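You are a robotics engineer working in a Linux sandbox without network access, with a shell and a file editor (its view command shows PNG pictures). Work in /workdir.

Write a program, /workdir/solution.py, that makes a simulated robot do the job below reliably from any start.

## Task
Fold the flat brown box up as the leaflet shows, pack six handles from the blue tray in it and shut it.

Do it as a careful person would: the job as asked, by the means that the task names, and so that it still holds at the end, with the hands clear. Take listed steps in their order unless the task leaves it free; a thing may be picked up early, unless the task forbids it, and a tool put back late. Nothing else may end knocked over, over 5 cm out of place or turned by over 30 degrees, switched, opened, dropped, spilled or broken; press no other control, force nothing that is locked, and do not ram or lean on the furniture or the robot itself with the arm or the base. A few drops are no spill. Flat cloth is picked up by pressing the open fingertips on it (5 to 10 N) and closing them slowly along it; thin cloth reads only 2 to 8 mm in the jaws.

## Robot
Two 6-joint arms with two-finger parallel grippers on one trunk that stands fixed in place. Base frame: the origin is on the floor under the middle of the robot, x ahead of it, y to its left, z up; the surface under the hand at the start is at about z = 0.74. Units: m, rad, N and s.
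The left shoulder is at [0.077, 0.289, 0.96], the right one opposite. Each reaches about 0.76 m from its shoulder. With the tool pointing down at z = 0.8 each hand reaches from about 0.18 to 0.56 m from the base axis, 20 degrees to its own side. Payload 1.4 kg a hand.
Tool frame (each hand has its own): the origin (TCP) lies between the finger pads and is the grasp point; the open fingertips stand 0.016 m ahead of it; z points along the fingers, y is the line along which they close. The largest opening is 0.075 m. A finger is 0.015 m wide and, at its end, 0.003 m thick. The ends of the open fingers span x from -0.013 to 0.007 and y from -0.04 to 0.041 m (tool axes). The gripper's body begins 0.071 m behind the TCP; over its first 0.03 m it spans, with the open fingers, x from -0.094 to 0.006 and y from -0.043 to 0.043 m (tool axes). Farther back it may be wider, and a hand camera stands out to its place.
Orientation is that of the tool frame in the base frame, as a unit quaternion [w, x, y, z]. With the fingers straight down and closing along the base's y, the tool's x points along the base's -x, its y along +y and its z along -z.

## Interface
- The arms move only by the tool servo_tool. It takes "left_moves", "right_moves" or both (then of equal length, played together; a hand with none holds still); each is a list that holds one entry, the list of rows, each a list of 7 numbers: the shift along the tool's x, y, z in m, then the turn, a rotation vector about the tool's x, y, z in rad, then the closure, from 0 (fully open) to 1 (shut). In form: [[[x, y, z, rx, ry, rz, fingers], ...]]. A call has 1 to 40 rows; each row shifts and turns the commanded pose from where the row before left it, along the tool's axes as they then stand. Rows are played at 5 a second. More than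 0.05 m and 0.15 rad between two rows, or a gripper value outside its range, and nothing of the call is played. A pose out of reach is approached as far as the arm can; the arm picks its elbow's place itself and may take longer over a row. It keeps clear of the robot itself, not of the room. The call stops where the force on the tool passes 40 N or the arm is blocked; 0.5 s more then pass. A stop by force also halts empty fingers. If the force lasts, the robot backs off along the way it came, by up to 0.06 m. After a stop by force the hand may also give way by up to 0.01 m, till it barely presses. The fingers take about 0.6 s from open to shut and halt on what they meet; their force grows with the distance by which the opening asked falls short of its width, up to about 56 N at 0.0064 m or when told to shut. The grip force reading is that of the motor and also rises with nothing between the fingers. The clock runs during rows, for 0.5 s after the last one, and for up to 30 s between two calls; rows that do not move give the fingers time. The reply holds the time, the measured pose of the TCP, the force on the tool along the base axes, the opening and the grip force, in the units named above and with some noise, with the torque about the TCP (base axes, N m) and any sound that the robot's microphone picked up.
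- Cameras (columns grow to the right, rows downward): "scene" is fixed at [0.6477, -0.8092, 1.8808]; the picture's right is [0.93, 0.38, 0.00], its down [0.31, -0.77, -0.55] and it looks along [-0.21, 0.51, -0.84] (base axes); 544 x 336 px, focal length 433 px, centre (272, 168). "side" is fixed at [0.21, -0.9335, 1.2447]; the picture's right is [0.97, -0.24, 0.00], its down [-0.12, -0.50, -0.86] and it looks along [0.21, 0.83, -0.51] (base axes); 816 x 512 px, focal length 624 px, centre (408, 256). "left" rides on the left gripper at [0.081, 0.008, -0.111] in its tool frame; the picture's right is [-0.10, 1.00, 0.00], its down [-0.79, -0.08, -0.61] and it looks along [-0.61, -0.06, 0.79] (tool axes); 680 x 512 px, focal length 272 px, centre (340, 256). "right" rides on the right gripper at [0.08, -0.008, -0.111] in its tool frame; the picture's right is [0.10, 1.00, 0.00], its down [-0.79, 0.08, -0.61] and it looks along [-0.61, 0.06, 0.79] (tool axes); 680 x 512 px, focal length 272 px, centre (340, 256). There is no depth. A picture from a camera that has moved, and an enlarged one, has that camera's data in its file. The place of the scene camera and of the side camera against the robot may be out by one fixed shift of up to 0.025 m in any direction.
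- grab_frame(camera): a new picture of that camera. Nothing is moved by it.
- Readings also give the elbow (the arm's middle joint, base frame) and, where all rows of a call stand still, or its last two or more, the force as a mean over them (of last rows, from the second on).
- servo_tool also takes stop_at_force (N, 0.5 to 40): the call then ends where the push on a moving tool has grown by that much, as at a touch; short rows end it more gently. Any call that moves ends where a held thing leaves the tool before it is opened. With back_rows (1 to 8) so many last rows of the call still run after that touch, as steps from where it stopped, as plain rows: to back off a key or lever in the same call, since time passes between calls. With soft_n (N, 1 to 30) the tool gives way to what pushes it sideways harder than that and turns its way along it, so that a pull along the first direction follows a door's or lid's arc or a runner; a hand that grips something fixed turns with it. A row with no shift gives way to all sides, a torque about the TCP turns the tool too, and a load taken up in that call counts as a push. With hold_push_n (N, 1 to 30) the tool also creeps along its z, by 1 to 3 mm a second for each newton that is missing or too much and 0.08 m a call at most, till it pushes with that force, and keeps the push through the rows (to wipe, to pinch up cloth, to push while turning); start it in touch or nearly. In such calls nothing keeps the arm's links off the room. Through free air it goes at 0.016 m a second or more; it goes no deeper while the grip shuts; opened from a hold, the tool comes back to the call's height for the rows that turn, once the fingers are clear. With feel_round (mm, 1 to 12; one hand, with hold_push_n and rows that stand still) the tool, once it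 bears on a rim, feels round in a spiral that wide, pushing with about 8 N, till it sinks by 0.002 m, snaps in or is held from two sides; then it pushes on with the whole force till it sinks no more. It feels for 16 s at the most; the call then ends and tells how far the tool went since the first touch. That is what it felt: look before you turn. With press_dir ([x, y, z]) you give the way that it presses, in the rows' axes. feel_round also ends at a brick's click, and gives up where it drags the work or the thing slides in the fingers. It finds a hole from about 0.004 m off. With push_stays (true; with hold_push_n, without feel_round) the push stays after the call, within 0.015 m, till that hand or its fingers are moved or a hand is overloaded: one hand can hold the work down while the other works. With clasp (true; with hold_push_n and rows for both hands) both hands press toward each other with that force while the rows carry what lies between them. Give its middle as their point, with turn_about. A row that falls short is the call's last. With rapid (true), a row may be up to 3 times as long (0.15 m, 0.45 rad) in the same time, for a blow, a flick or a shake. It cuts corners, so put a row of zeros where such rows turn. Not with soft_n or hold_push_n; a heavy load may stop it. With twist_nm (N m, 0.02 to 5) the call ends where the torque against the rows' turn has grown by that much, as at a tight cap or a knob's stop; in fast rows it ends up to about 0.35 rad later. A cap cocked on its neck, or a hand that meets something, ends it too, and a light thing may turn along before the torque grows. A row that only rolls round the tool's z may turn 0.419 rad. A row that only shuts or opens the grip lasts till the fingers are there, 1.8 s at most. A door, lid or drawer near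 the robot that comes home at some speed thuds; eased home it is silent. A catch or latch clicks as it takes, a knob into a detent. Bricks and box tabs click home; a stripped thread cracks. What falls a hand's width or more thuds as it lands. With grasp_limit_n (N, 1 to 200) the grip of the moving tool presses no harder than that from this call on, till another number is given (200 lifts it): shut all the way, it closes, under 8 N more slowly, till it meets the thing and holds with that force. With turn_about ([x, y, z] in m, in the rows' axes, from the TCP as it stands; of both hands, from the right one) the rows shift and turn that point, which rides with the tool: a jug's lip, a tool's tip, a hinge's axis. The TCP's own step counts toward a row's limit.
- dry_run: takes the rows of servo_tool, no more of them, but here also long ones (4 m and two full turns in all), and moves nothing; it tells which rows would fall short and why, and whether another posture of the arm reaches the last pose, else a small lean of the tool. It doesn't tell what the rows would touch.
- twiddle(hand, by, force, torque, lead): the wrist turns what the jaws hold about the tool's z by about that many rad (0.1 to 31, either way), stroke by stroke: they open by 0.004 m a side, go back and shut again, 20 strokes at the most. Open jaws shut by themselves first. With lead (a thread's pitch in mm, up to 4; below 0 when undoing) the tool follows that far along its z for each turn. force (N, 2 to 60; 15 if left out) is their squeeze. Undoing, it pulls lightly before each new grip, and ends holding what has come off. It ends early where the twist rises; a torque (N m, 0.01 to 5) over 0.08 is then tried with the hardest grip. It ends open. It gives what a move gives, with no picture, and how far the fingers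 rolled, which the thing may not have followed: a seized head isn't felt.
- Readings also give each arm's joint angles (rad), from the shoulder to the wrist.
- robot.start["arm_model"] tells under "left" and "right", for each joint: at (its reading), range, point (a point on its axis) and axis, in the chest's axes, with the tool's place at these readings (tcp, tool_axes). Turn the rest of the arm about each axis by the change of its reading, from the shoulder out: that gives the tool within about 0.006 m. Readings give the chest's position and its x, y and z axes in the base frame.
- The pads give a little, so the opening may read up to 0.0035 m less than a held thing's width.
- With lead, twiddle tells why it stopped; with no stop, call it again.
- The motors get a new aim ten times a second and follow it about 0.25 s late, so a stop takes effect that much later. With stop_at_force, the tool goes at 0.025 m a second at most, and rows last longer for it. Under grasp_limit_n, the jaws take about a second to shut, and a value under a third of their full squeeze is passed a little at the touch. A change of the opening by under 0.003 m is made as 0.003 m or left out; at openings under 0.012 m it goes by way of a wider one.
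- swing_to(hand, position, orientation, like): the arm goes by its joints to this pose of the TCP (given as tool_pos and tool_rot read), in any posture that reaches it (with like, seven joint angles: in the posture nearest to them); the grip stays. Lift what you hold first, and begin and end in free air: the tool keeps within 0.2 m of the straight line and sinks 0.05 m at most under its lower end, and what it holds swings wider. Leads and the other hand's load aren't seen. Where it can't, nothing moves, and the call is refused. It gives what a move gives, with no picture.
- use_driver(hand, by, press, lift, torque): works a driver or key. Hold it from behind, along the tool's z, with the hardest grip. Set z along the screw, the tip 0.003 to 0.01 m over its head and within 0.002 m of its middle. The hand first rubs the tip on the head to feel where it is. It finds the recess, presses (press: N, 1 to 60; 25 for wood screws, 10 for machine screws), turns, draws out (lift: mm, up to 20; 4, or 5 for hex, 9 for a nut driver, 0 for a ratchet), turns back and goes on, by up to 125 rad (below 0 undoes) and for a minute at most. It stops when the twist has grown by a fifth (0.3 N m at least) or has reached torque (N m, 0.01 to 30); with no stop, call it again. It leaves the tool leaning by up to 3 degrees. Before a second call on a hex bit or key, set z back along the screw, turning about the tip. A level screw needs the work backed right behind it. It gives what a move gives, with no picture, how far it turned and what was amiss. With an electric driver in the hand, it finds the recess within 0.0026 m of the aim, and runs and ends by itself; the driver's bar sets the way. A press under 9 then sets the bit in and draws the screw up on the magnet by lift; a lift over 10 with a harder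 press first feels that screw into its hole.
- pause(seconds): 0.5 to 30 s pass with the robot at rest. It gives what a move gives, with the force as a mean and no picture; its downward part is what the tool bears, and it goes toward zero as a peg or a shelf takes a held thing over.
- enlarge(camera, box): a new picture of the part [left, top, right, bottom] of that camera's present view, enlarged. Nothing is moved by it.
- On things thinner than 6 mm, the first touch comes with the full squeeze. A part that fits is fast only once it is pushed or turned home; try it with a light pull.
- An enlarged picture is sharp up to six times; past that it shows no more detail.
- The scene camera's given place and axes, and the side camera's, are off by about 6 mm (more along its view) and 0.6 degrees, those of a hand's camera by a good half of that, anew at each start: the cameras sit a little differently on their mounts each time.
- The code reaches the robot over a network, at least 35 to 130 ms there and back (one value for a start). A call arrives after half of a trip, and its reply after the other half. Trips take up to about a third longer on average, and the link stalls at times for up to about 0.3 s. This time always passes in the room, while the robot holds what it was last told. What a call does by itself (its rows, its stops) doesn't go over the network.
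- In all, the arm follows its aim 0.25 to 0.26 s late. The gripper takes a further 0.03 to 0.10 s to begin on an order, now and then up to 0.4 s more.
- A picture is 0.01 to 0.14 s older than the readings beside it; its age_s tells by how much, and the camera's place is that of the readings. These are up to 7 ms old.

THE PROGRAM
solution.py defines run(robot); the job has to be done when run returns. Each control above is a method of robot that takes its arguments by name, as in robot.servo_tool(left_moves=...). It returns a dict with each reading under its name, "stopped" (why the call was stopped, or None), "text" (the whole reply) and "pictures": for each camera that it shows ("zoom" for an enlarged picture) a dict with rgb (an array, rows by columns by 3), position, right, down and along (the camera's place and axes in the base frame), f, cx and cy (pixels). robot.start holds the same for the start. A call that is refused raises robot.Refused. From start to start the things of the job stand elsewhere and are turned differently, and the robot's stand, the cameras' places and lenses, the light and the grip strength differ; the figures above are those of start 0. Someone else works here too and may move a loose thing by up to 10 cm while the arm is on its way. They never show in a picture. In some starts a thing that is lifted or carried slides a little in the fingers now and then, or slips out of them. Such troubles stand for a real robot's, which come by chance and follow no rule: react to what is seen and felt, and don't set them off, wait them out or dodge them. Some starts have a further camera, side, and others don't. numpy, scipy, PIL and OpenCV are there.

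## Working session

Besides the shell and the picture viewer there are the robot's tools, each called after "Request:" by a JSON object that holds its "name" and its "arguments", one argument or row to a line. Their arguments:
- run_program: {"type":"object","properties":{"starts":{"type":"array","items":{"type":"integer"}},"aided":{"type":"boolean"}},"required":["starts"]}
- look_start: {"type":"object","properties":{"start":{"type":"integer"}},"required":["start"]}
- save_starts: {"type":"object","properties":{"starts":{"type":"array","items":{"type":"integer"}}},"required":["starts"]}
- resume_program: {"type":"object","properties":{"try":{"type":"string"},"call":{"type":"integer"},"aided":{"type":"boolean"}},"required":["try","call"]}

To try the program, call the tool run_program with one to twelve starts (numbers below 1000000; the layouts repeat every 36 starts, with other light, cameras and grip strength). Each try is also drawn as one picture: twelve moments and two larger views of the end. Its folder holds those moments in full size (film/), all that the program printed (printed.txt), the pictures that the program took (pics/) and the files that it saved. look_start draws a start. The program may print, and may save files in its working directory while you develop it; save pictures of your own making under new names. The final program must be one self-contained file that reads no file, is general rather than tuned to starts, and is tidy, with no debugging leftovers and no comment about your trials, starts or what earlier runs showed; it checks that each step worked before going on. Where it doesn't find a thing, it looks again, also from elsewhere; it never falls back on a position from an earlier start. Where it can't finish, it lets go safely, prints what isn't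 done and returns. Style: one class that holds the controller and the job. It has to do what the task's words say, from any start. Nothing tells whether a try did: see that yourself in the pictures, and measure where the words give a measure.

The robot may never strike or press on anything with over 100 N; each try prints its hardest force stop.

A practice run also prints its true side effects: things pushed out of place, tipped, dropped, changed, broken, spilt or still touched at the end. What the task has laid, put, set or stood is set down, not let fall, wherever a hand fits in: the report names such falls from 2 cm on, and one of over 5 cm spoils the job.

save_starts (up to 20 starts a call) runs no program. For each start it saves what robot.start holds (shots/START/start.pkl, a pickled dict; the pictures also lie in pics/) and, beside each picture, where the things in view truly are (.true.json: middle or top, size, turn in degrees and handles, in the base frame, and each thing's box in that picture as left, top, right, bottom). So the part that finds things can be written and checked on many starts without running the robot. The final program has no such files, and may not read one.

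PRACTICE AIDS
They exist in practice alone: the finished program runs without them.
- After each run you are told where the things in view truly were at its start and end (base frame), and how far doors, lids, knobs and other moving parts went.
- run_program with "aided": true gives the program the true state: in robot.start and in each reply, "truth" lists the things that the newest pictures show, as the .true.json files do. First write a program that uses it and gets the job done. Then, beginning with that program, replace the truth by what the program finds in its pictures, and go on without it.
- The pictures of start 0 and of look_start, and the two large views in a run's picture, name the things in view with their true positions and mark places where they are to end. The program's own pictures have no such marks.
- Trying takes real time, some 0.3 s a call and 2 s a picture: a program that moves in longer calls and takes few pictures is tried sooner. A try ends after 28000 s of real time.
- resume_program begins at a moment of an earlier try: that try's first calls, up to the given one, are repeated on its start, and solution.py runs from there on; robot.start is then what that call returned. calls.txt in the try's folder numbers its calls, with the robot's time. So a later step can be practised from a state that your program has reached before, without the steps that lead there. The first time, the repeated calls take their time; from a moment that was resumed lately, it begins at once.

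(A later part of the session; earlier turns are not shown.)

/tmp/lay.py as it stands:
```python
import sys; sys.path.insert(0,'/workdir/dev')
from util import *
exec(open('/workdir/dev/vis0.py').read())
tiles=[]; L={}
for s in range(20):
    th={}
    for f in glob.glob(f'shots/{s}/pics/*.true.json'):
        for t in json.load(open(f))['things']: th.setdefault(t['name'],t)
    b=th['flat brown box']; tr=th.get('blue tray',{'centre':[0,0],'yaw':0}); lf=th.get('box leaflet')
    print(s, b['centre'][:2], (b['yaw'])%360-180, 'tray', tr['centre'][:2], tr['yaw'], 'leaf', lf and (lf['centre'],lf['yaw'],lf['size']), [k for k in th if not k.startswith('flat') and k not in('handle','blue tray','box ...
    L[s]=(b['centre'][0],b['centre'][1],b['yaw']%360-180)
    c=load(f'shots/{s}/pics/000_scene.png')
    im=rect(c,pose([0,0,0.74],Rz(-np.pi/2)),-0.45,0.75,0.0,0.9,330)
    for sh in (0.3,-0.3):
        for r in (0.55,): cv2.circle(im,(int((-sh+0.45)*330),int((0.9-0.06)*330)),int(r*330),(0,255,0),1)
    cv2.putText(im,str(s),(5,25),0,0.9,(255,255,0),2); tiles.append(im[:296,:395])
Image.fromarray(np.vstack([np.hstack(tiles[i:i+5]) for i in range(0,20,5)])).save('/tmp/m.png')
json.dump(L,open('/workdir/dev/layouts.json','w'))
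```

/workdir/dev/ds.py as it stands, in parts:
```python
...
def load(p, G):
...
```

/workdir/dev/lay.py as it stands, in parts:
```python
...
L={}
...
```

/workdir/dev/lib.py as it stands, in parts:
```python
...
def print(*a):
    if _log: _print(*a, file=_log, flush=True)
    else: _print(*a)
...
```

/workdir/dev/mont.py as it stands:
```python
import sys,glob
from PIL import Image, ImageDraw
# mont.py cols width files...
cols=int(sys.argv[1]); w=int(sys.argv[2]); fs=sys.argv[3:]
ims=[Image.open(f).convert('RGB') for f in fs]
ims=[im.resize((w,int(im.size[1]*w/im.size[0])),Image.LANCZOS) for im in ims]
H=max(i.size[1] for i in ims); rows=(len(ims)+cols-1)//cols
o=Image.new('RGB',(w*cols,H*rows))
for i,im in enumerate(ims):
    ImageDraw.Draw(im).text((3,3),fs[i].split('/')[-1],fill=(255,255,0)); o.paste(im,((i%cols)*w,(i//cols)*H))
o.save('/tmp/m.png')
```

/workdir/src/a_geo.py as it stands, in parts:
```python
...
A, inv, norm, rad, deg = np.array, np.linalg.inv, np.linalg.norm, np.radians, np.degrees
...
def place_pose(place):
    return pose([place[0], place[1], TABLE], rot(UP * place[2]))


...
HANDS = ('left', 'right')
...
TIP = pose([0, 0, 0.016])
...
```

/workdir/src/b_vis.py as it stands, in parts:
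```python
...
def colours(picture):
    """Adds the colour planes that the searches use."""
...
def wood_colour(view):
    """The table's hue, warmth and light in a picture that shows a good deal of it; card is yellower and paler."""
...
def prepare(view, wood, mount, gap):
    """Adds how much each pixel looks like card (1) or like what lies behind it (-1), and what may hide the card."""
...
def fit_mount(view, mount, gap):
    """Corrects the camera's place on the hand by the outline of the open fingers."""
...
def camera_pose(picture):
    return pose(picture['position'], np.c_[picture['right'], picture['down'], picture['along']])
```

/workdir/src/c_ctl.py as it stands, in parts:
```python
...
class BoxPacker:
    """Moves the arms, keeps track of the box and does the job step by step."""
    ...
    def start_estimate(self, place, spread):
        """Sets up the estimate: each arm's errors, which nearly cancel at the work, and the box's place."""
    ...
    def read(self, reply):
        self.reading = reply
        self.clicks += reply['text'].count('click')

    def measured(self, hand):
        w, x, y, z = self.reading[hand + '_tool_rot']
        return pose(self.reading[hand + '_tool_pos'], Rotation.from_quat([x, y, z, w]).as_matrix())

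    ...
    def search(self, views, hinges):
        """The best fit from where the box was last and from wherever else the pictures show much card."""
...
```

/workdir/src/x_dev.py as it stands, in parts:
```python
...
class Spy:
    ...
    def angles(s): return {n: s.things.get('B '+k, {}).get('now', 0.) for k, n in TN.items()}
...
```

View /tmp/m.png

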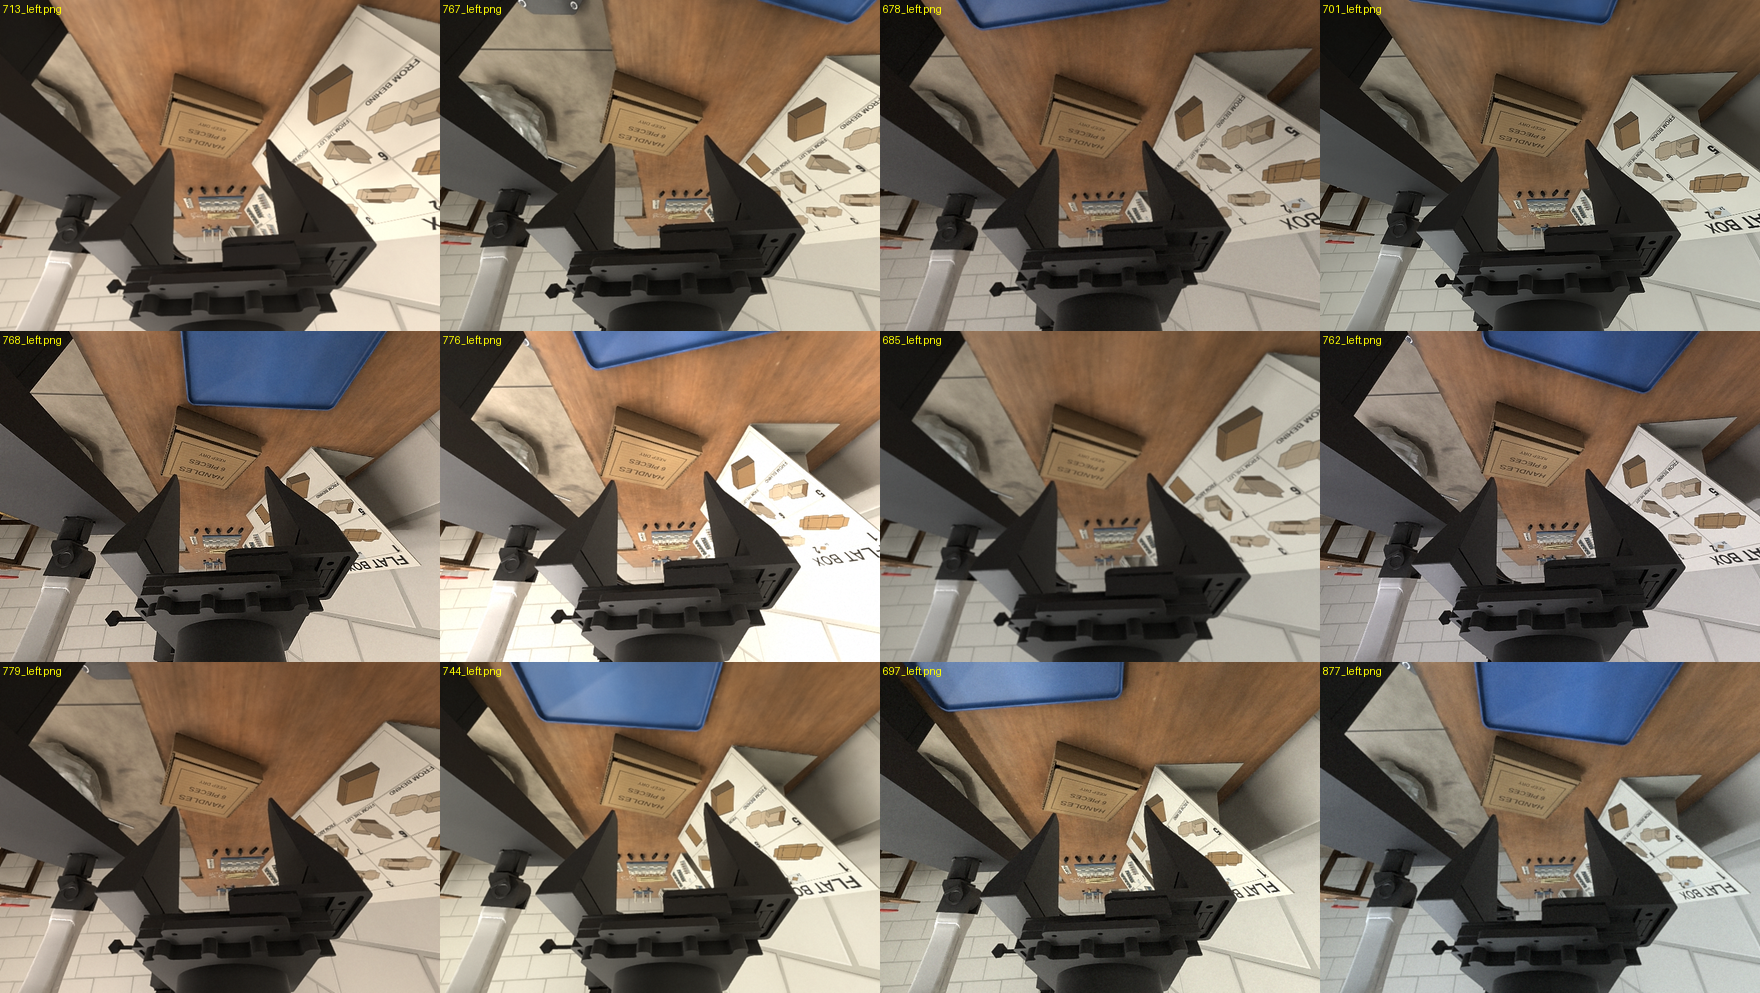

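```bash
cd /workdir; cat > dev/pl.py <<'EOF'
import glob,re,json,sys
d='runs/'+sys.argv[1]
ps=sorted(glob.glob(d+'/pics/*.json'),key=lambda p:int(re.search(r'pics/(\d+)',p)[1]))
g=[l.split() for l in open(d+'/calls.txt') if 'grab' in l]; pa=[int(l.split()[0]) for l in open(d+'/calls.txt') if 'pause' in l]
ps=[p for p in ps if not p.split('/')[-1].startswith('000')]
out=[]
for p,c in zip(ps,g):
    j=json.load(open(p)); n=p.split('/')[-1][:-5]
    while pa and pa[0]<int(c[0]): out.append('P'); pa.pop(0)
    out.append('%s%s#%s:%.0f'%(n.split('_')[0],n.split('_')[1][0],c[0],(j['position'][2]-.74)*100))
print(' '.join(out))
EOF
for s in 25 31 30; do python3 dev/pl.py 118_start$s; echo; done
```

```text
003r#3:31 006r#5:26 008r#7:22 011r#9:24 015l#12:23 017l#14:18 021r#17:29 023r#19:33 026r#21:29 028l#23:31 032r#26:17 041r#33:18 046l#36:16 051r#40:13 057r#45:12 P 074r#59:18 077r#61:29 079r#63:33 081r#65:29 084l#67:31 088r#70:21 099r#80:20 102r#82:17 109r#88:18 111r#90:17 118r#96:18 122l#99:14 127r#103:19 132r#108:18 P 147r#121:24 151l#124:18 155r#128:20 P 171r#142:21 175l#145:18 179r#149:18 P 193r#161:19 197l#164:16 203r#170:20 P 217r#182:19 220l#185:15 225r#190:18 P 242r#205:16 244r#207:29 246r#209:33 248r#211:29 250l#213:31 254r#216:20 259l#221:14 277l#238:20 280r#241:29 283r#243:33 285r#245:29 287l#247:31 290r#250:21 302r#261:20 304r#263:17 309l#268:16 353r#310:30 356l#313:28 360r#316:29 362r#318:32 364r#320:29 366l#322:31 369r#325:17 376l#332:18 411l#365:17 414r#368:29 416r#370:33 418r#372:29 420l#374:31 423r#377:17 426l#379:16 P 463r#415:30 466l#418:28 471l#422:14 477r#428:27 P 491r#441:24 494l#444:15 500r#450:28 P 514r#463:28 517l#466:13 523r#472:30 P 537r#485:30 540l#488:17 546r#494:27 P 561r#508:28 563r#510:28 566l#513:30 568l#515:14 579l#525:13 588r#534:28 591l#537:12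 599l#545:14 607r#553:28 611l#556:14 619l#564:13 628r#573:28 631l#576:17 641l#586:16 647r#591:28 650l#594:31 652l#596:17 660l#604:16 668r#612:27 671l#615:20 681l#624:18 688r#631:28 691l#634:17 699l#642:15 707r#650:28 711l#653:17 736l#678:18 773r#714:30 776l#717:29

003r#3:31 006r#5:26 008r#7:22 011r#9:25 015l#12:19 017l#14:16 021r#17:29 023r#19:33 026r#21:29 028l#23:31 032r#26:17 040r#32:18 045l#35:18 051r#40:19 058r#46:17 P 076r#60:24 078r#62:29 081r#64:33 083r#66:29 085l#68:31 089r#71:20 101r#81:20 104r#83:17 112r#90:18 114r#92:17 122r#99:19 126l#102:14 133r#108:19 139r#114:18 P 154r#127:25 158l#130:17 173r#144:32 177l#147:29 182l#151:19 187r#156:22 205r#172:31 208l#175:29 212r#178:29 214r#180:33 216r#182:29 218l#184:32 221r#187:20 233r#198:20 237l#201:17 243r#207:19 P 257r#220:18 261l#223:19 267r#229:18 P 281r#242:19 284l#245:16 290r#250:20 P 305r#264:19 308l#267:16 314r#273:18 P 329r#287:16 332r#289:29 334r#291:33 336r#293:29 338l#295:32 341r#298:21 348l#305:14 367l#323:20 370r#326:29 372r#328:32 374r#330:29 376l#332:32 380r#335:20 393r#348:20 395r#350:17 403l#357:17 439l#392:18 442r#395:29 444r#397:32 446r#399:29 448l#401:32 451r#404:20 465r#417:20 467r#419:15 469l#421:17 P 507r#458:30 510l#461:29 515l#465:15 521r#471:26 P 536r#485:23 539l#488:16 544r#493:29 P 559r#507:28 561r#509:29 563r#511:32 565r#513:29 567l#515:32 570r#518:20 582r#530:20 586l#533:15 592r#539:24 P 606r#553:29 610l#556:15 616r#562:27 P 629r#575:27 631r#577:29 633r#579:32 635r#581:29 637l#583:32 641r#586:20 654r#599:20 657l#602:18 663r#608:28 P 677r#621:30 679r#623:27 682l#626:32 685r#629:21 695r#639:19 703r#647:27 706l#650:13 716l#659:15 725r#668:27 727r#670:17 737r#680:16 745r#688:27 748l#691:15 758l#700:14 766r#708:27 769l#711:15 779l#721:14 788r#730:27 791l#733:15 801l#742:14 809r#750:27 812l#753:18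 838l#779:18 874r#814:30 877l#817:30

003r#3:31 006r#5:26 008r#7:22 011r#9:25 015l#12:23 017l#14:18 021r#17:29 023r#19:33 026r#21:29 028l#23:31 032r#26:16 040r#32:18 045l#35:17 050r#39:18 055r#43:17 P 072r#57:23 074r#59:17 082r#65:18 086l#68:14 091r#72:19 096r#76:18 P 112r#90:24 116l#93:17 122r#98:21 P 138r#112:20 141r#114:29 143r#116:33 145r#118:29 147l#120:31 151r#123:21 163r#134:20 167l#137:18 172r#142:18 P 187r#155:19 191l#158:17 195r#162:20 P 211r#176:19 214l#179:15 220r#184:18 P 235r#198:17 237r#200:29 239r#202:33 242r#204:29 244l#206:31 247r#209:21 253l#215:13 271l#232:18 275r#235:29 277r#237:33 279r#239:29 281l#241:31 284r#244:20 297r#256:20 299r#258:17 305l#263:17 341l#298:19 344r#301:29 347r#303:33 349r#305:29 351l#307:31 354r#310:16 356l#312:17 P 392r#346:31 395l#349:29 400l#353:14 406r#359:28 P 419r#371:25 422l#374:15 427r#379:29 P 442r#393:28 446l#396:15 452r#402:30 P 465r#415:30 469l#418:17 475r#424:28 P 488r#437:30 491r#439:28 494l#442:31 496l#444:14 505l#453:14 513r#461:28 517l#464:14 526l#473:14 533r#480:28 536l#483:31 538l#485:33 545r#491:31 548l#494:29 551r#497:28 553r#499:22 561r#507:20 567r#513:28 571l#516:17 578l#523:16 585r#530:28 588l#533:20 596l#541:18 605r#549:28 608l#552:31 610l#554:33 612l#556:22 619l#563:18 627r#571:28 630l#574:17 657l#600:17 694r#636:31 697l#639:29
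```

```bash
cd /workdir; sed -n 127,175p runs/118_start31/calls.txt | tr '\n' ';' | sed 's/ s servo_tool//g'; echo; ls runs/118_start31/film; python3 dev/mont.py 3 580 runs/118_start31/pics/{154_right,158_left,173_right,182_left,187_right,205_right,208_left,237_left}.png runs/118_start31/film/04*.png
```

```text
127 240.8 s grab_frame;128 244.9;129 249.8;130 249.8 s grab_frame;131 252.6;132 253.6;133 255.6;134 256.4;135 257.8;136 258.7;137 260.1;138 260.9;139 262.2;140 267.3;141 272.1;142 272.9 s swing_to;143 275.3;144 275.4 s grab_frame;145 277.9;146 281.9;147 282.0 s grab_frame;148 289.4;149 296.4;150 301.3;151 301.4 s grab_frame;152 303.2;153 304.2;154 306.6;155 307.8;156 308.0 s grab_frame;157 310.0;158 311.0;159 312.6;160 314.1;161 319.7;162 320.5;163 321.5;164 322.9;165 323.9;166 325.5;167 326.2;168 327.6;169 330.9;170 335.9;171 338.3;172 338.4 s grab_frame;173 340.9;174 344.9;175 345.0 s grab_frame;
00_0s.png
01_51s.png
02_103s.png
03_154s.png
04_221s.png
05_379s.png
06_528s.png
07_809s.png
08_962s.png
09_1133s.png
10_1396s.png
11_1612s.png
```

View /tmp/m.png

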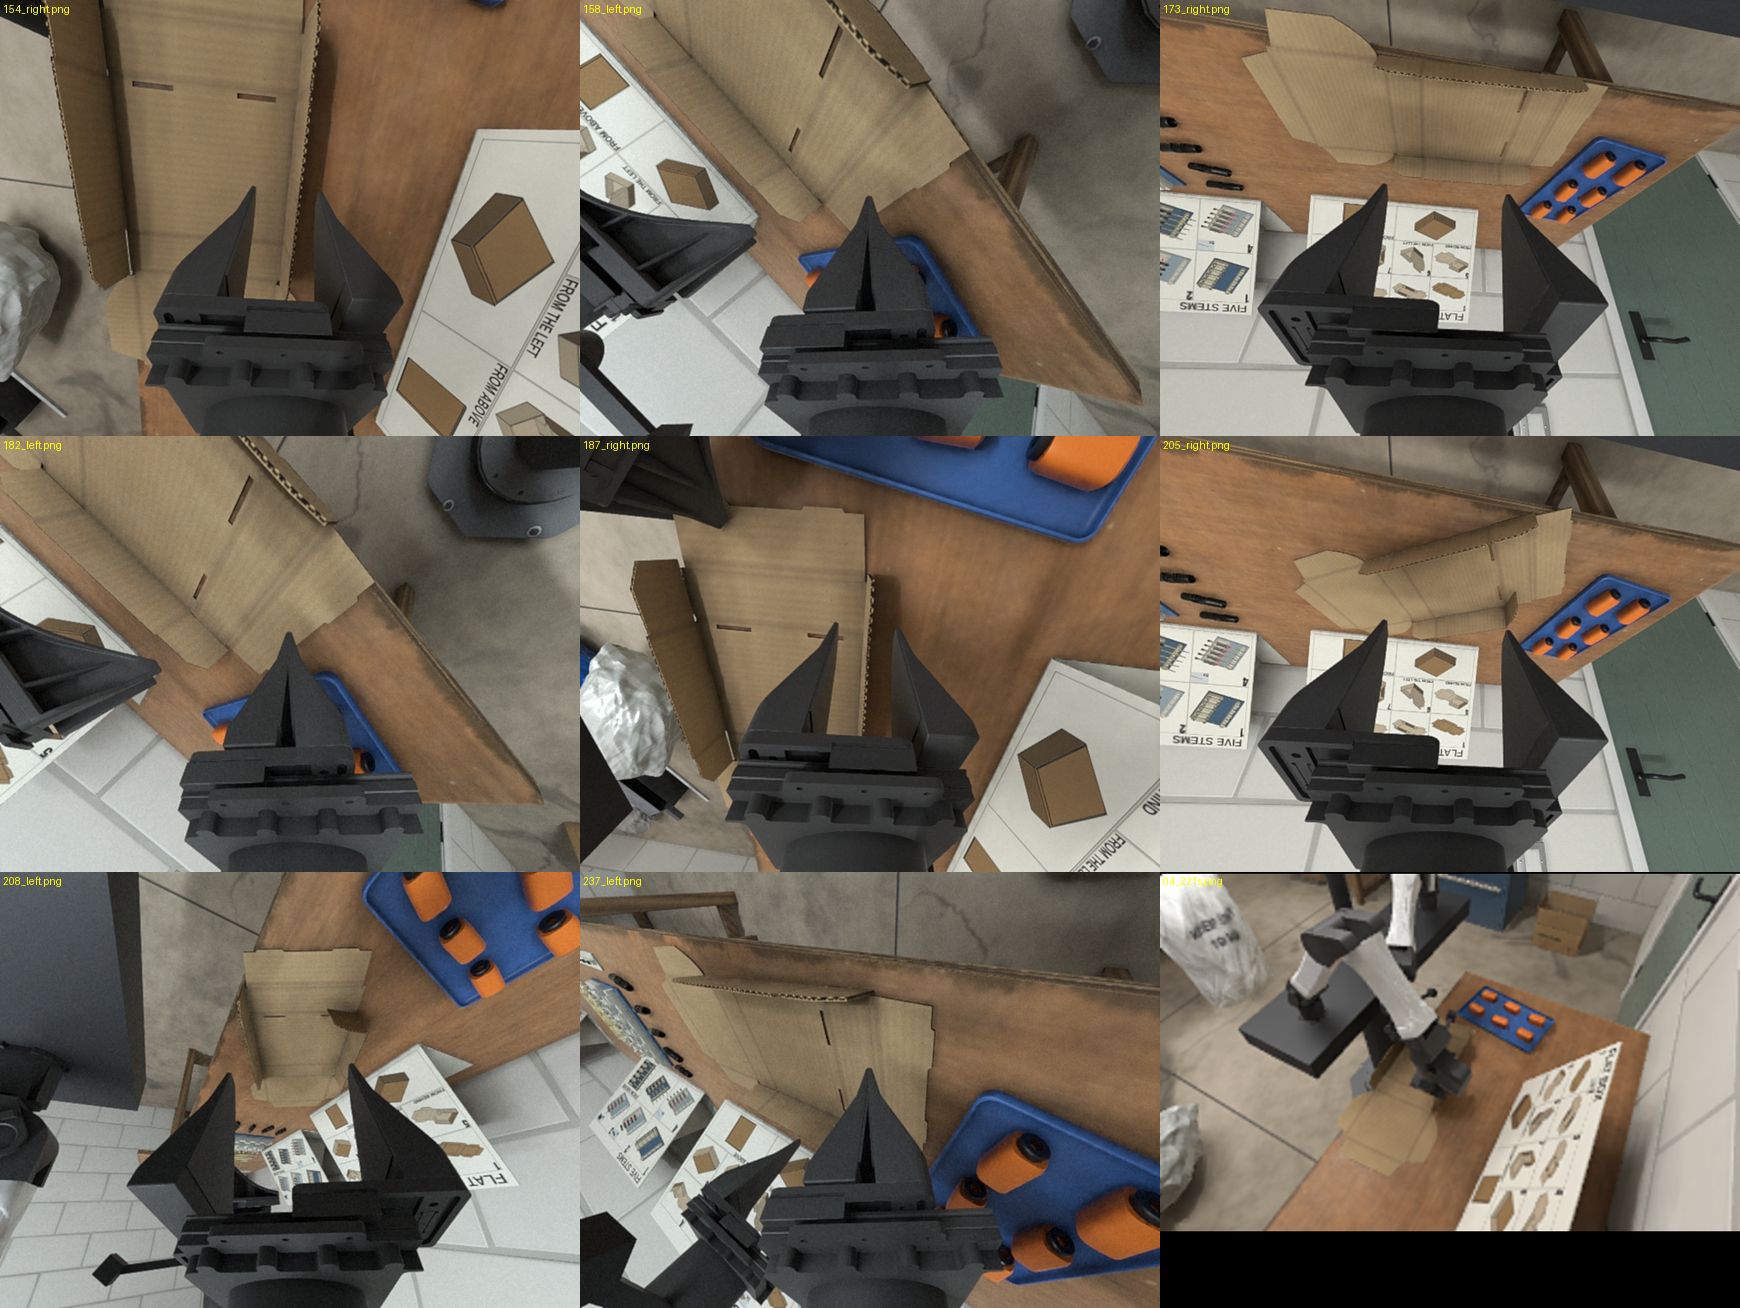

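```bash
cd /workdir; grep -l "lay.pkl" dev/*.py; cat dev/lay.py 2>/dev/null | head -40; python3 -c "
import pickle; L=pickle.load(open('dev/lay.pkl','rb')); print(type(L), len(L)); print(L[3])"; grep -h -A1 "far front ear\|choose" runs/115_start*/log.txt | grep -E "choose right \(\(\(108.5, 111" -A1 | grep -v "^--" | cut -c1-110 | head -24
```

```text
dev/col.py
dev/feas2.py
dev/feas3.py
dev/lay.py
dev/mock.py
dev/mockf.py
dev/reach2.py
dev/top.py
import json,glob,pickle
exec(open('/workdir/src/a_geo.py').read()); exec(open('/workdir/src/b_vis.py').read())
L={}
for i in range(20):
    th={}; H=[]
    for f in glob.glob('/workdir/shots/%d/pics/*.true.json'%i):
        d=json.load(open(f)); d=d if isinstance(d,list) else d.get('things',d)
        for t in d:
            th[t['name']]=t
            if t['name']=='handle' and not any(norm(A(t['centre'])-h[:3])<0.01 for h in map(A,H)): H.append(t['centre']+[t['yaw']])
    b=th['flat brown box']; t=th.get('blue tray') or dict(centre=list(np.round(A(H)[:,:2].mean(0),3)),yaw=round(np.median(A(H)[:,3])),size=[.16,.26])
    place=A([b['centre'][0],b['centre'][1],rad(b['yaw']%360-180)])
    P=move(place_pose(place),np.vstack([p['corners'] for p in PANELS.values()]))
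    tray=move(place_pose([*t['centre'][:2],rad(t['yaw'])]),A([[a*t['size'][0]/2,c*t['size'][1]/2,0] for a,c in((1,1),(-1,1),(-1,-1),(1,-1))]))
    L[i]=dict(place=place,tray=tray,H=A(H),xmin=P[:,0].min(),xmax=P[:,0].max(),trayc=t['centre'][:2]+[t['yaw']])
    if __name__=='__main__': print(i,np.round(place[:2],3),round(deg(place[2])),'x %.3f..%.3f'%(P[:,0].min(),P[:,0].max()),'tray',t['centre'][:2],t['yaw'],'xmin %.3f'%tray[:,0].min(),'gap v %.0f'%(1000*move(inv(place_pose(place)),tray)[:,1].min()),len(H),'hx %.2f..%.2f hy %.2f..%.2f'%(A(H)[:,0].min(),A(H)[:,0].max(),A(H)[:,1].min(),A(H)[:,1].max()), sorted(set(th)-{k for k in th if 'box' in k or k in('handle','blue tray')}))
pickle.dump(L,open('/workdir/dev/lay.pkl','wb'))
<class 'dict'> 20
{'place': array([ 0.418, -0.295,  0.   ]), 'tray': array([[ 0.38729403, -0.06666419,  0.74      ],
       [ 0.54319324, -0.03067202,  0.74      ],
       [ 0.48470597,  0.22266419,  0.74      ],
       [ 0.32880676,  0.18667202,  0.74      ]]), 'H': array([[ 4.89e-01,  3.00e-03,  7.57e-01, -1.60e+02],
       [ 4.19e-01, -1.30e-02,  7.57e-01, -1.70e+02],
       [ 3.83e-01,  1.53e-01,  7.57e-01, -1.74e+02],
       [ 4.01e-01,  7.00e-02,  7.57e-01, -1.63e+02],
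       [ 4.71e-01,  8.60e-02,  7.57e-01, -1.71e+02],
       [ 4.53e-01,  1.69e-01,  7.57e-01, -1.64e+02]]), 'xmin': np.float64(0.28359999999999996), 'xmax': np.float64(0.5524), 'trayc': [np.float64(0.436), np.float64(0.078), -167]}
   choose right (((108.5, 111), 1, 0), 0, 157) room 0.13 free -3 apart 22 share 1.00
   choose left ((-35, 163), (-25, 25), 225) room 0.55 free 4 apart 22 share 0.97
   choose right (((108.5, 111), 1, 12), 0, 157) room 0.80 free 2 apart 48 share 1.00
   choose left ((-35, 163), (-15, 20), 225) room 0.54 free 5 apart 48 share 1.00
   choose right (((108.5, 111), 1, 0), 0, 157) room 0.31 free -3 apart 23 share 1.00
   choose left ((-55, 160), (-15, 20), 225) room 0.33 free 5 apart 23 share 1.00
   choose right (((108.5, 111), 1, 0), 0, 157) room 0.14 free -3 apart 28 share 1.00
   choose left ((-55, 160), (-10, 40), 225) room 0.69 free 10 apart 28 share 1.00
   choose right (((108.5, 111), 1, 0), 0, 157) room 0.13 free -3 apart 32 share 1.00
   choose left ((-55, 160), (-15, 20), 225) room 0.45 free 5 apart 32 share 1.00
   choose right (((108.5, 111), 1, 0), 15, 157) room 0.37 free -3 apart 27 share 1.00
   choose left ((-55, 160), (-15, 20), 225) room 0.46 free 4 apart 27 share 1.00
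   choose right (((108.5, 111), 1, 0), 0, 157) room 0.20 free -3 apart 30 share 1.00
   choose left ((-55, 160), (-25, 25), 90) room 1.11 free 10 apart 30 share 1.00
   choose right (((108.5, 111), 1, 0), 15, 157) room 0.35 free -3 apart 27 share 1.00
   choose left ((-35, 163), (-15, 32), 225) room 0.60 free 22 apart 27 share 1.00
   choose right (((108.5, 111), 1, 0), 0, 157) room 0.13 free -3 apart 30 share 1.00
   choose left ((-55, 160), (-15, 32), 225) room 0.59 free 13 apart 30 share 1.00
   choose right (((108.5, 111), 1, 12), 0, 157) room 0.78 free 2 apart 23 share 1.00
   choose left ((-55, 160), (0, 12), 225) room 0.55 free 28 apart 23 share 1.00
   choose right (((108.5, 111), 1, 0), 0, 157) room 0.17 free -3 apart 34 share 1.00
   choose left ((-55, 160), (-25, 25), 90) room 0.91 free 10 apart 34 share 1.00
   choose right (((108.5, 111), 1, 12), 0, 157) room 0.78 free 2 apart 34 share 1.00
   choose left ((0, 160), (-15, 20), 225) room 0.49 free 1 apart 34 share 1.00
```

Request:
{"name": "save_starts", "arguments": {
  "starts": [20,21,22,23,24,25,26,27,28,29,30,31]
}}

```text
shots/20: start.pkl, pics/000_scene.true.json, pics/000_right.true.json, pics/000_left.true.json, pics/000_side.true.json
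shots/21: start.pkl, pics/000_scene.true.json, pics/000_right.true.json, pics/000_left.true.json, pics/000_side.true.json
shots/22: start.pkl, pics/000_scene.true.json, pics/000_right.true.json, pics/000_left.true.json, pics/000_side.true.json
shots/23: start.pkl, pics/000_scene.true.json, pics/000_right.true.json, pics/000_left.true.json, pics/000_side.true.json
shots/24: start.pkl, pics/000_scene.true.json, pics/000_right.true.json, pics/000_left.true.json, pics/000_side.true.json
shots/25: start.pkl, pics/000_scene.true.json, pics/000_right.true.json, pics/000_left.true.json, pics/000_side.true.json
shots/26: start.pkl, pics/000_scene.true.json, pics/000_right.true.json, pics/000_left.true.json, pics/000_side.true.json
shots/27: start.pkl, pics/000_scene.true.json, pics/000_right.true.json, pics/000_left.true.json, pics/000_side.true.json
shots/28: start.pkl, pics/000_scene.true.json, pics/000_right.true.json, pics/000_left.true.json, pics/000_side.true.json
shots/29: start.pkl, pics/000_scene.true.json, pics/000_right.true.json, pics/000_left.true.json, pics/000_side.true.json
shots/30: start.pkl, pics/000_scene.true.json, pics/000_right.true.json, pics/000_left.true.json, pics/000_side.true.json
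shots/31: start.pkl, pics/000_scene.true.json, pics/000_right.true.json, pics/000_left.true.json, pics/000_side.true.json
```

```bash
cd /workdir; sed -i 's/range(20)/range(32)/' dev/lay.py; python3 dev/lay.py | tail -12 | cut -c1-130; cat > dev/where.py <<'EOF'
import sys,json,pickle
exec(''.join(open('/workdir/src/'+f).read() for f in ('a_geo.py','b_vis.py','c_ctl.py','d_job.py')))
run,i=sys.argv[1],int(sys.argv[1].split('start')[1])
class R: start=pickle.load(open('/workdir/shots/%d/start.pkl'%i,'rb'))
def load(n):
    j=json.load(open('/workdir/runs/%s/pics/%s.json'%(run,n))); j={k:A(v) if isinstance(v,list) else v for k,v in j.items()}
    return dict(j,rgb=cv2.imread('/workdir/runs/%s/pics/%s.png'%(run,n))[...,::-1].copy())
d=BoxPacker(R); nom={}
for h in HANDS:
    v=colours(R.start['pictures'][h]); nom[h]=inv(d.measured(h))@camera_pose(v); d.mount[h]=fit_mount(v,nom[h],.075); d.wood[h]=wood_colour(v)
d.angles.update(eval(sys.argv[2])); d.start_estimate(A([.41,-.22,0]),[.05,.07,.25])
for group in sys.argv[3:]:
    views=[]
    for n in group.split(','):
        h=n.split('_')[1]; v=colours(load(n)); T=camera_pose(v)@inv(nom[h])
        views.append(dict(prepare(v,d.wood[h],d.mount[h],.075),hand=h,tool=T))
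    f=d.search(views,[]); print(group,np.round(f['state'][-3:]*[1000,1000,57.3]),round(f['share'],2))
    B=place_pose(f['state'][-3:])
    for n in os.environ.get('T','').split() if (os:=__import__('os')) else ():
        h=n.split('_')[1]; T=inv(B)@camera_pose(load(n))@inv(nom[h])@TIP; print('  ',n,np.round(T[:3,3]*1000),'z',np.round(T[:3,2],2),'x',np.round(T[:3,0],2))
EOF
T="158_left 182_left 187_right" python3 dev/where.py 118_start31 "{'near side':82,'far side':82}" 173_right,177_left 205_right,208_left;  OMP_NUM_THREADS=1 DO="d.begin(); [d.repeat('',12,lambda: d.angles[n]>77,[n],d.fold_side,n) for n in ('near side','far side')]; [d.repeat('',5,lambda: d.angles[n]>84,[n],d.fold_ear,n) for n in EARS[:1]]" python3 dev/mock.py "[31]" ear
```

```text
20 [ 0.384 -0.086] -10 x 0.222..0.534 tray [0.449, 0.242] -81.0 xmin 0.308 gap v 216 6 hx 0.36..0.54 hy 0.19..0.29 []
21 [ 0.489 -0.175] -3 x 0.351..0.627 tray [0.601, 0.152] -100.0 xmin 0.459 gap v 237 6 hx 0.51..0.69 hy 0.10..0.20 []
22 [ 0.37  -0.198] 16 x 0.212..0.554 tray [0.397, 0.15] -83.0 xmin 0.258 gap v 228 6 hx 0.31..0.49 hy 0.10..0.20 []
23 [ 0.45  -0.139] -8 x 0.296..0.596 tray [0.414, 0.155] 83.0 xmin 0.275 gap v 204 6 hx 0.33..0.50 hy 0.11..0.20 []
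24 [ 0.382 -0.224] -6 x 0.236..0.525 tray [np.float64(0.496), np.float64(0.039)] -90 xmin 0.366 gap v 180 6 hx 0.41..0.58 hy 0.00.
25 [ 0.447 -0.178] -4 x 0.308..0.587 tray [0.46, 0.149] -80.0 xmin 0.318 gap v 218 6 hx 0.37..0.55 hy 0.10..0.20 []
26 [ 0.43  -0.124] -10 x 0.268..0.580 tray [0.441, 0.212] -82.0 xmin 0.301 gap v 217 6 hx 0.35..0.53 hy 0.16..0.26 []
27 [ 0.412 -0.235] 5 x 0.271..0.554 tray [np.float64(0.513), np.float64(0.104)] 74 xmin 0.366 gap v 208 6 hx 0.42..0.60 hy 0.04..0
28 [ 0.483 -0.141] -3 x 0.345..0.621 tray [np.float64(0.489), np.float64(0.203)] -97 xmin 0.350 gap v 255 6 hx 0.40..0.58 hy 0.15.
29 [ 0.353 -0.202] 15 x 0.196..0.533 tray [0.379, 0.084] -91.0 xmin 0.248 gap v 157 6 hx 0.29..0.46 hy 0.05..0.12 []
30 [ 0.381 -0.17 ] 3 x 0.243..0.519 tray [0.333, 0.128] -87.0 xmin 0.199 gap v 220 6 hx 0.25..0.42 hy 0.09..0.17 []
31 [ 0.43  -0.259] -14 x 0.254..0.585 tray [0.485, 0.033] -99.0 xmin 0.344 gap v 206 6 hx 0.40..0.57 hy -0.02..0.08 []
173_right,177_left [ 359. -234.    4.] 0.9
   158_left [-37. 151.  62.] z [ 0.38 -0.45 -0.81] x [-0.69 -0.72  0.07]
   182_left [-39. 149.  67.] z [ 0.24 -0.4  -0.88] x [-0.7  -0.7   0.12]
   187_right [97. 99. 78.] z [-0.06  0.24 -0.97] x [0.09 0.97 0.23]
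205_right,208_left [ 415. -249.   29.] 0.83
   158_left [-13. 193.  62.] z [ 0.16 -0.57 -0.81] x [-0.93 -0.36  0.07]
   182_left [-15. 192.  67.] z [ 0.05 -0.46 -0.88] x [-0.93 -0.34  0.12]
   187_right [87. 89. 78.] z [ 0.04  0.24 -0.97] x [0.49 0.84 0.23]
31 [ 430. -259.  -14.]
   fold_side near side right (0, 1, 0) room 0.48 free 47
   fold_side near side right (0, -1, np.float64(-20.0)) room 0.39 free 16 apart 42 share 1.00
   fold_side near side left ((0, 84), (-15, 32), 225) room 0.18 free 3 apart 42 share 0.65
   fold_side far side arrange [ 430. -259.  -14.] [ 370. -240.    4.]
   fold_ear far front ear right (((108.5, 111), 1, 0), 0, 157) room 0.23 free -3 apart 26 share 1.00
   fold_ear far front ear left ((-55, 160), (-25, 25), 90) room 1.11 free 8 apart 26 share 1.00
   calls 92 rows 786 pics 33 10 s
```

```bash
cd /workdir; cmp solution.py dev/solution_118.py && echo same; wc -l solution.py; python3 -c "import ast;ast.parse(open('solution.py').read());print('ok')"; grep -n "^class \|^def \|^import\|^from" solution.py; grep -n -i "truth\|open(\|\.save\|imwrite\|start 0\|trial\|debug" solution.py
```

```text
same
1901 solution.py
ok
7:import collections
8:import itertools
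9:import re
11:import cv2
12:import numpy as np
13:from scipy.ndimage import map_coordinates
14:from scipy.spatial.distance import cdist
15:from scipy.spatial.transform import Rotation
25:def mm(*values):
29:def unit(vector):
33:def cross(a, b):
38:def rot(vector):
42:def rotvec(R):
46:def pose(point=(0, 0, 0), R=np.eye(3)):
52:def move(T, points):
56:def turn_about(point, vector):
61:def axes(z, x):
67:def raised(T, millimetres):
71:def difference(T, T0):
76:def nudged(T, change):
80:def place_pose(place):
97:def forward(hand, q):
109:def joint_angles(hand, T, offsets=0):
129:def posture(hand, T):
141:def eased(hand, T, slack=LEAST_SLACK, room=0.07):
159:def sag(T, J):
165:def true_tool(hand, reading, errors):
181:def arm_balls(hand, T):
193:def clearance(balls, others):
198:def arm_clearance(balls, others):
203:def body_clearance(balls):
213:def give(arm, force, lever):
225:def blank_panels():
268:def edge_samples(step=0.005):
294:def face_samples(name, step=0.014):
306:def carried_by(hinge):
310:def panel_poses(B, angles):
319:def behind(lengths, angles, short, roll):
331:def card_hits(poses, eye, points):
341:def colours(picture):
352:def wood_colour(view):
362:def prepare(view, wood, mount, gap):
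379:def pixels(view, C, points):
384:def sample(plane, uv, outside=None):
394:def silhouette(view, C, B, angles):
408:def visible_edges(view, C, B, angles, only=None):
442:def edge_response(view, edges, reach):
461:def edge_score(view, C, B, angles, only, reach):
469:def area_score(view, C, B, angles):
474:def scan_hinges(shots, B, angles, hinges):
491:def scan_places(shots, card, about):
506:def fit_box(views, cameras, state, cover, angles, free, reaches):
535:def edge_rows(view, C, swings, B, angles, reach):
550:def edge_misses(view, edges, reach):
568:def find_handles(view, C):
606:def fit_mount(view, mount, gap):
636:def camera_pose(picture):
699:class Unfinished(Exception):
703:class Lost(Exception):
707:class BoxPacker:
1900:def run(robot):
```

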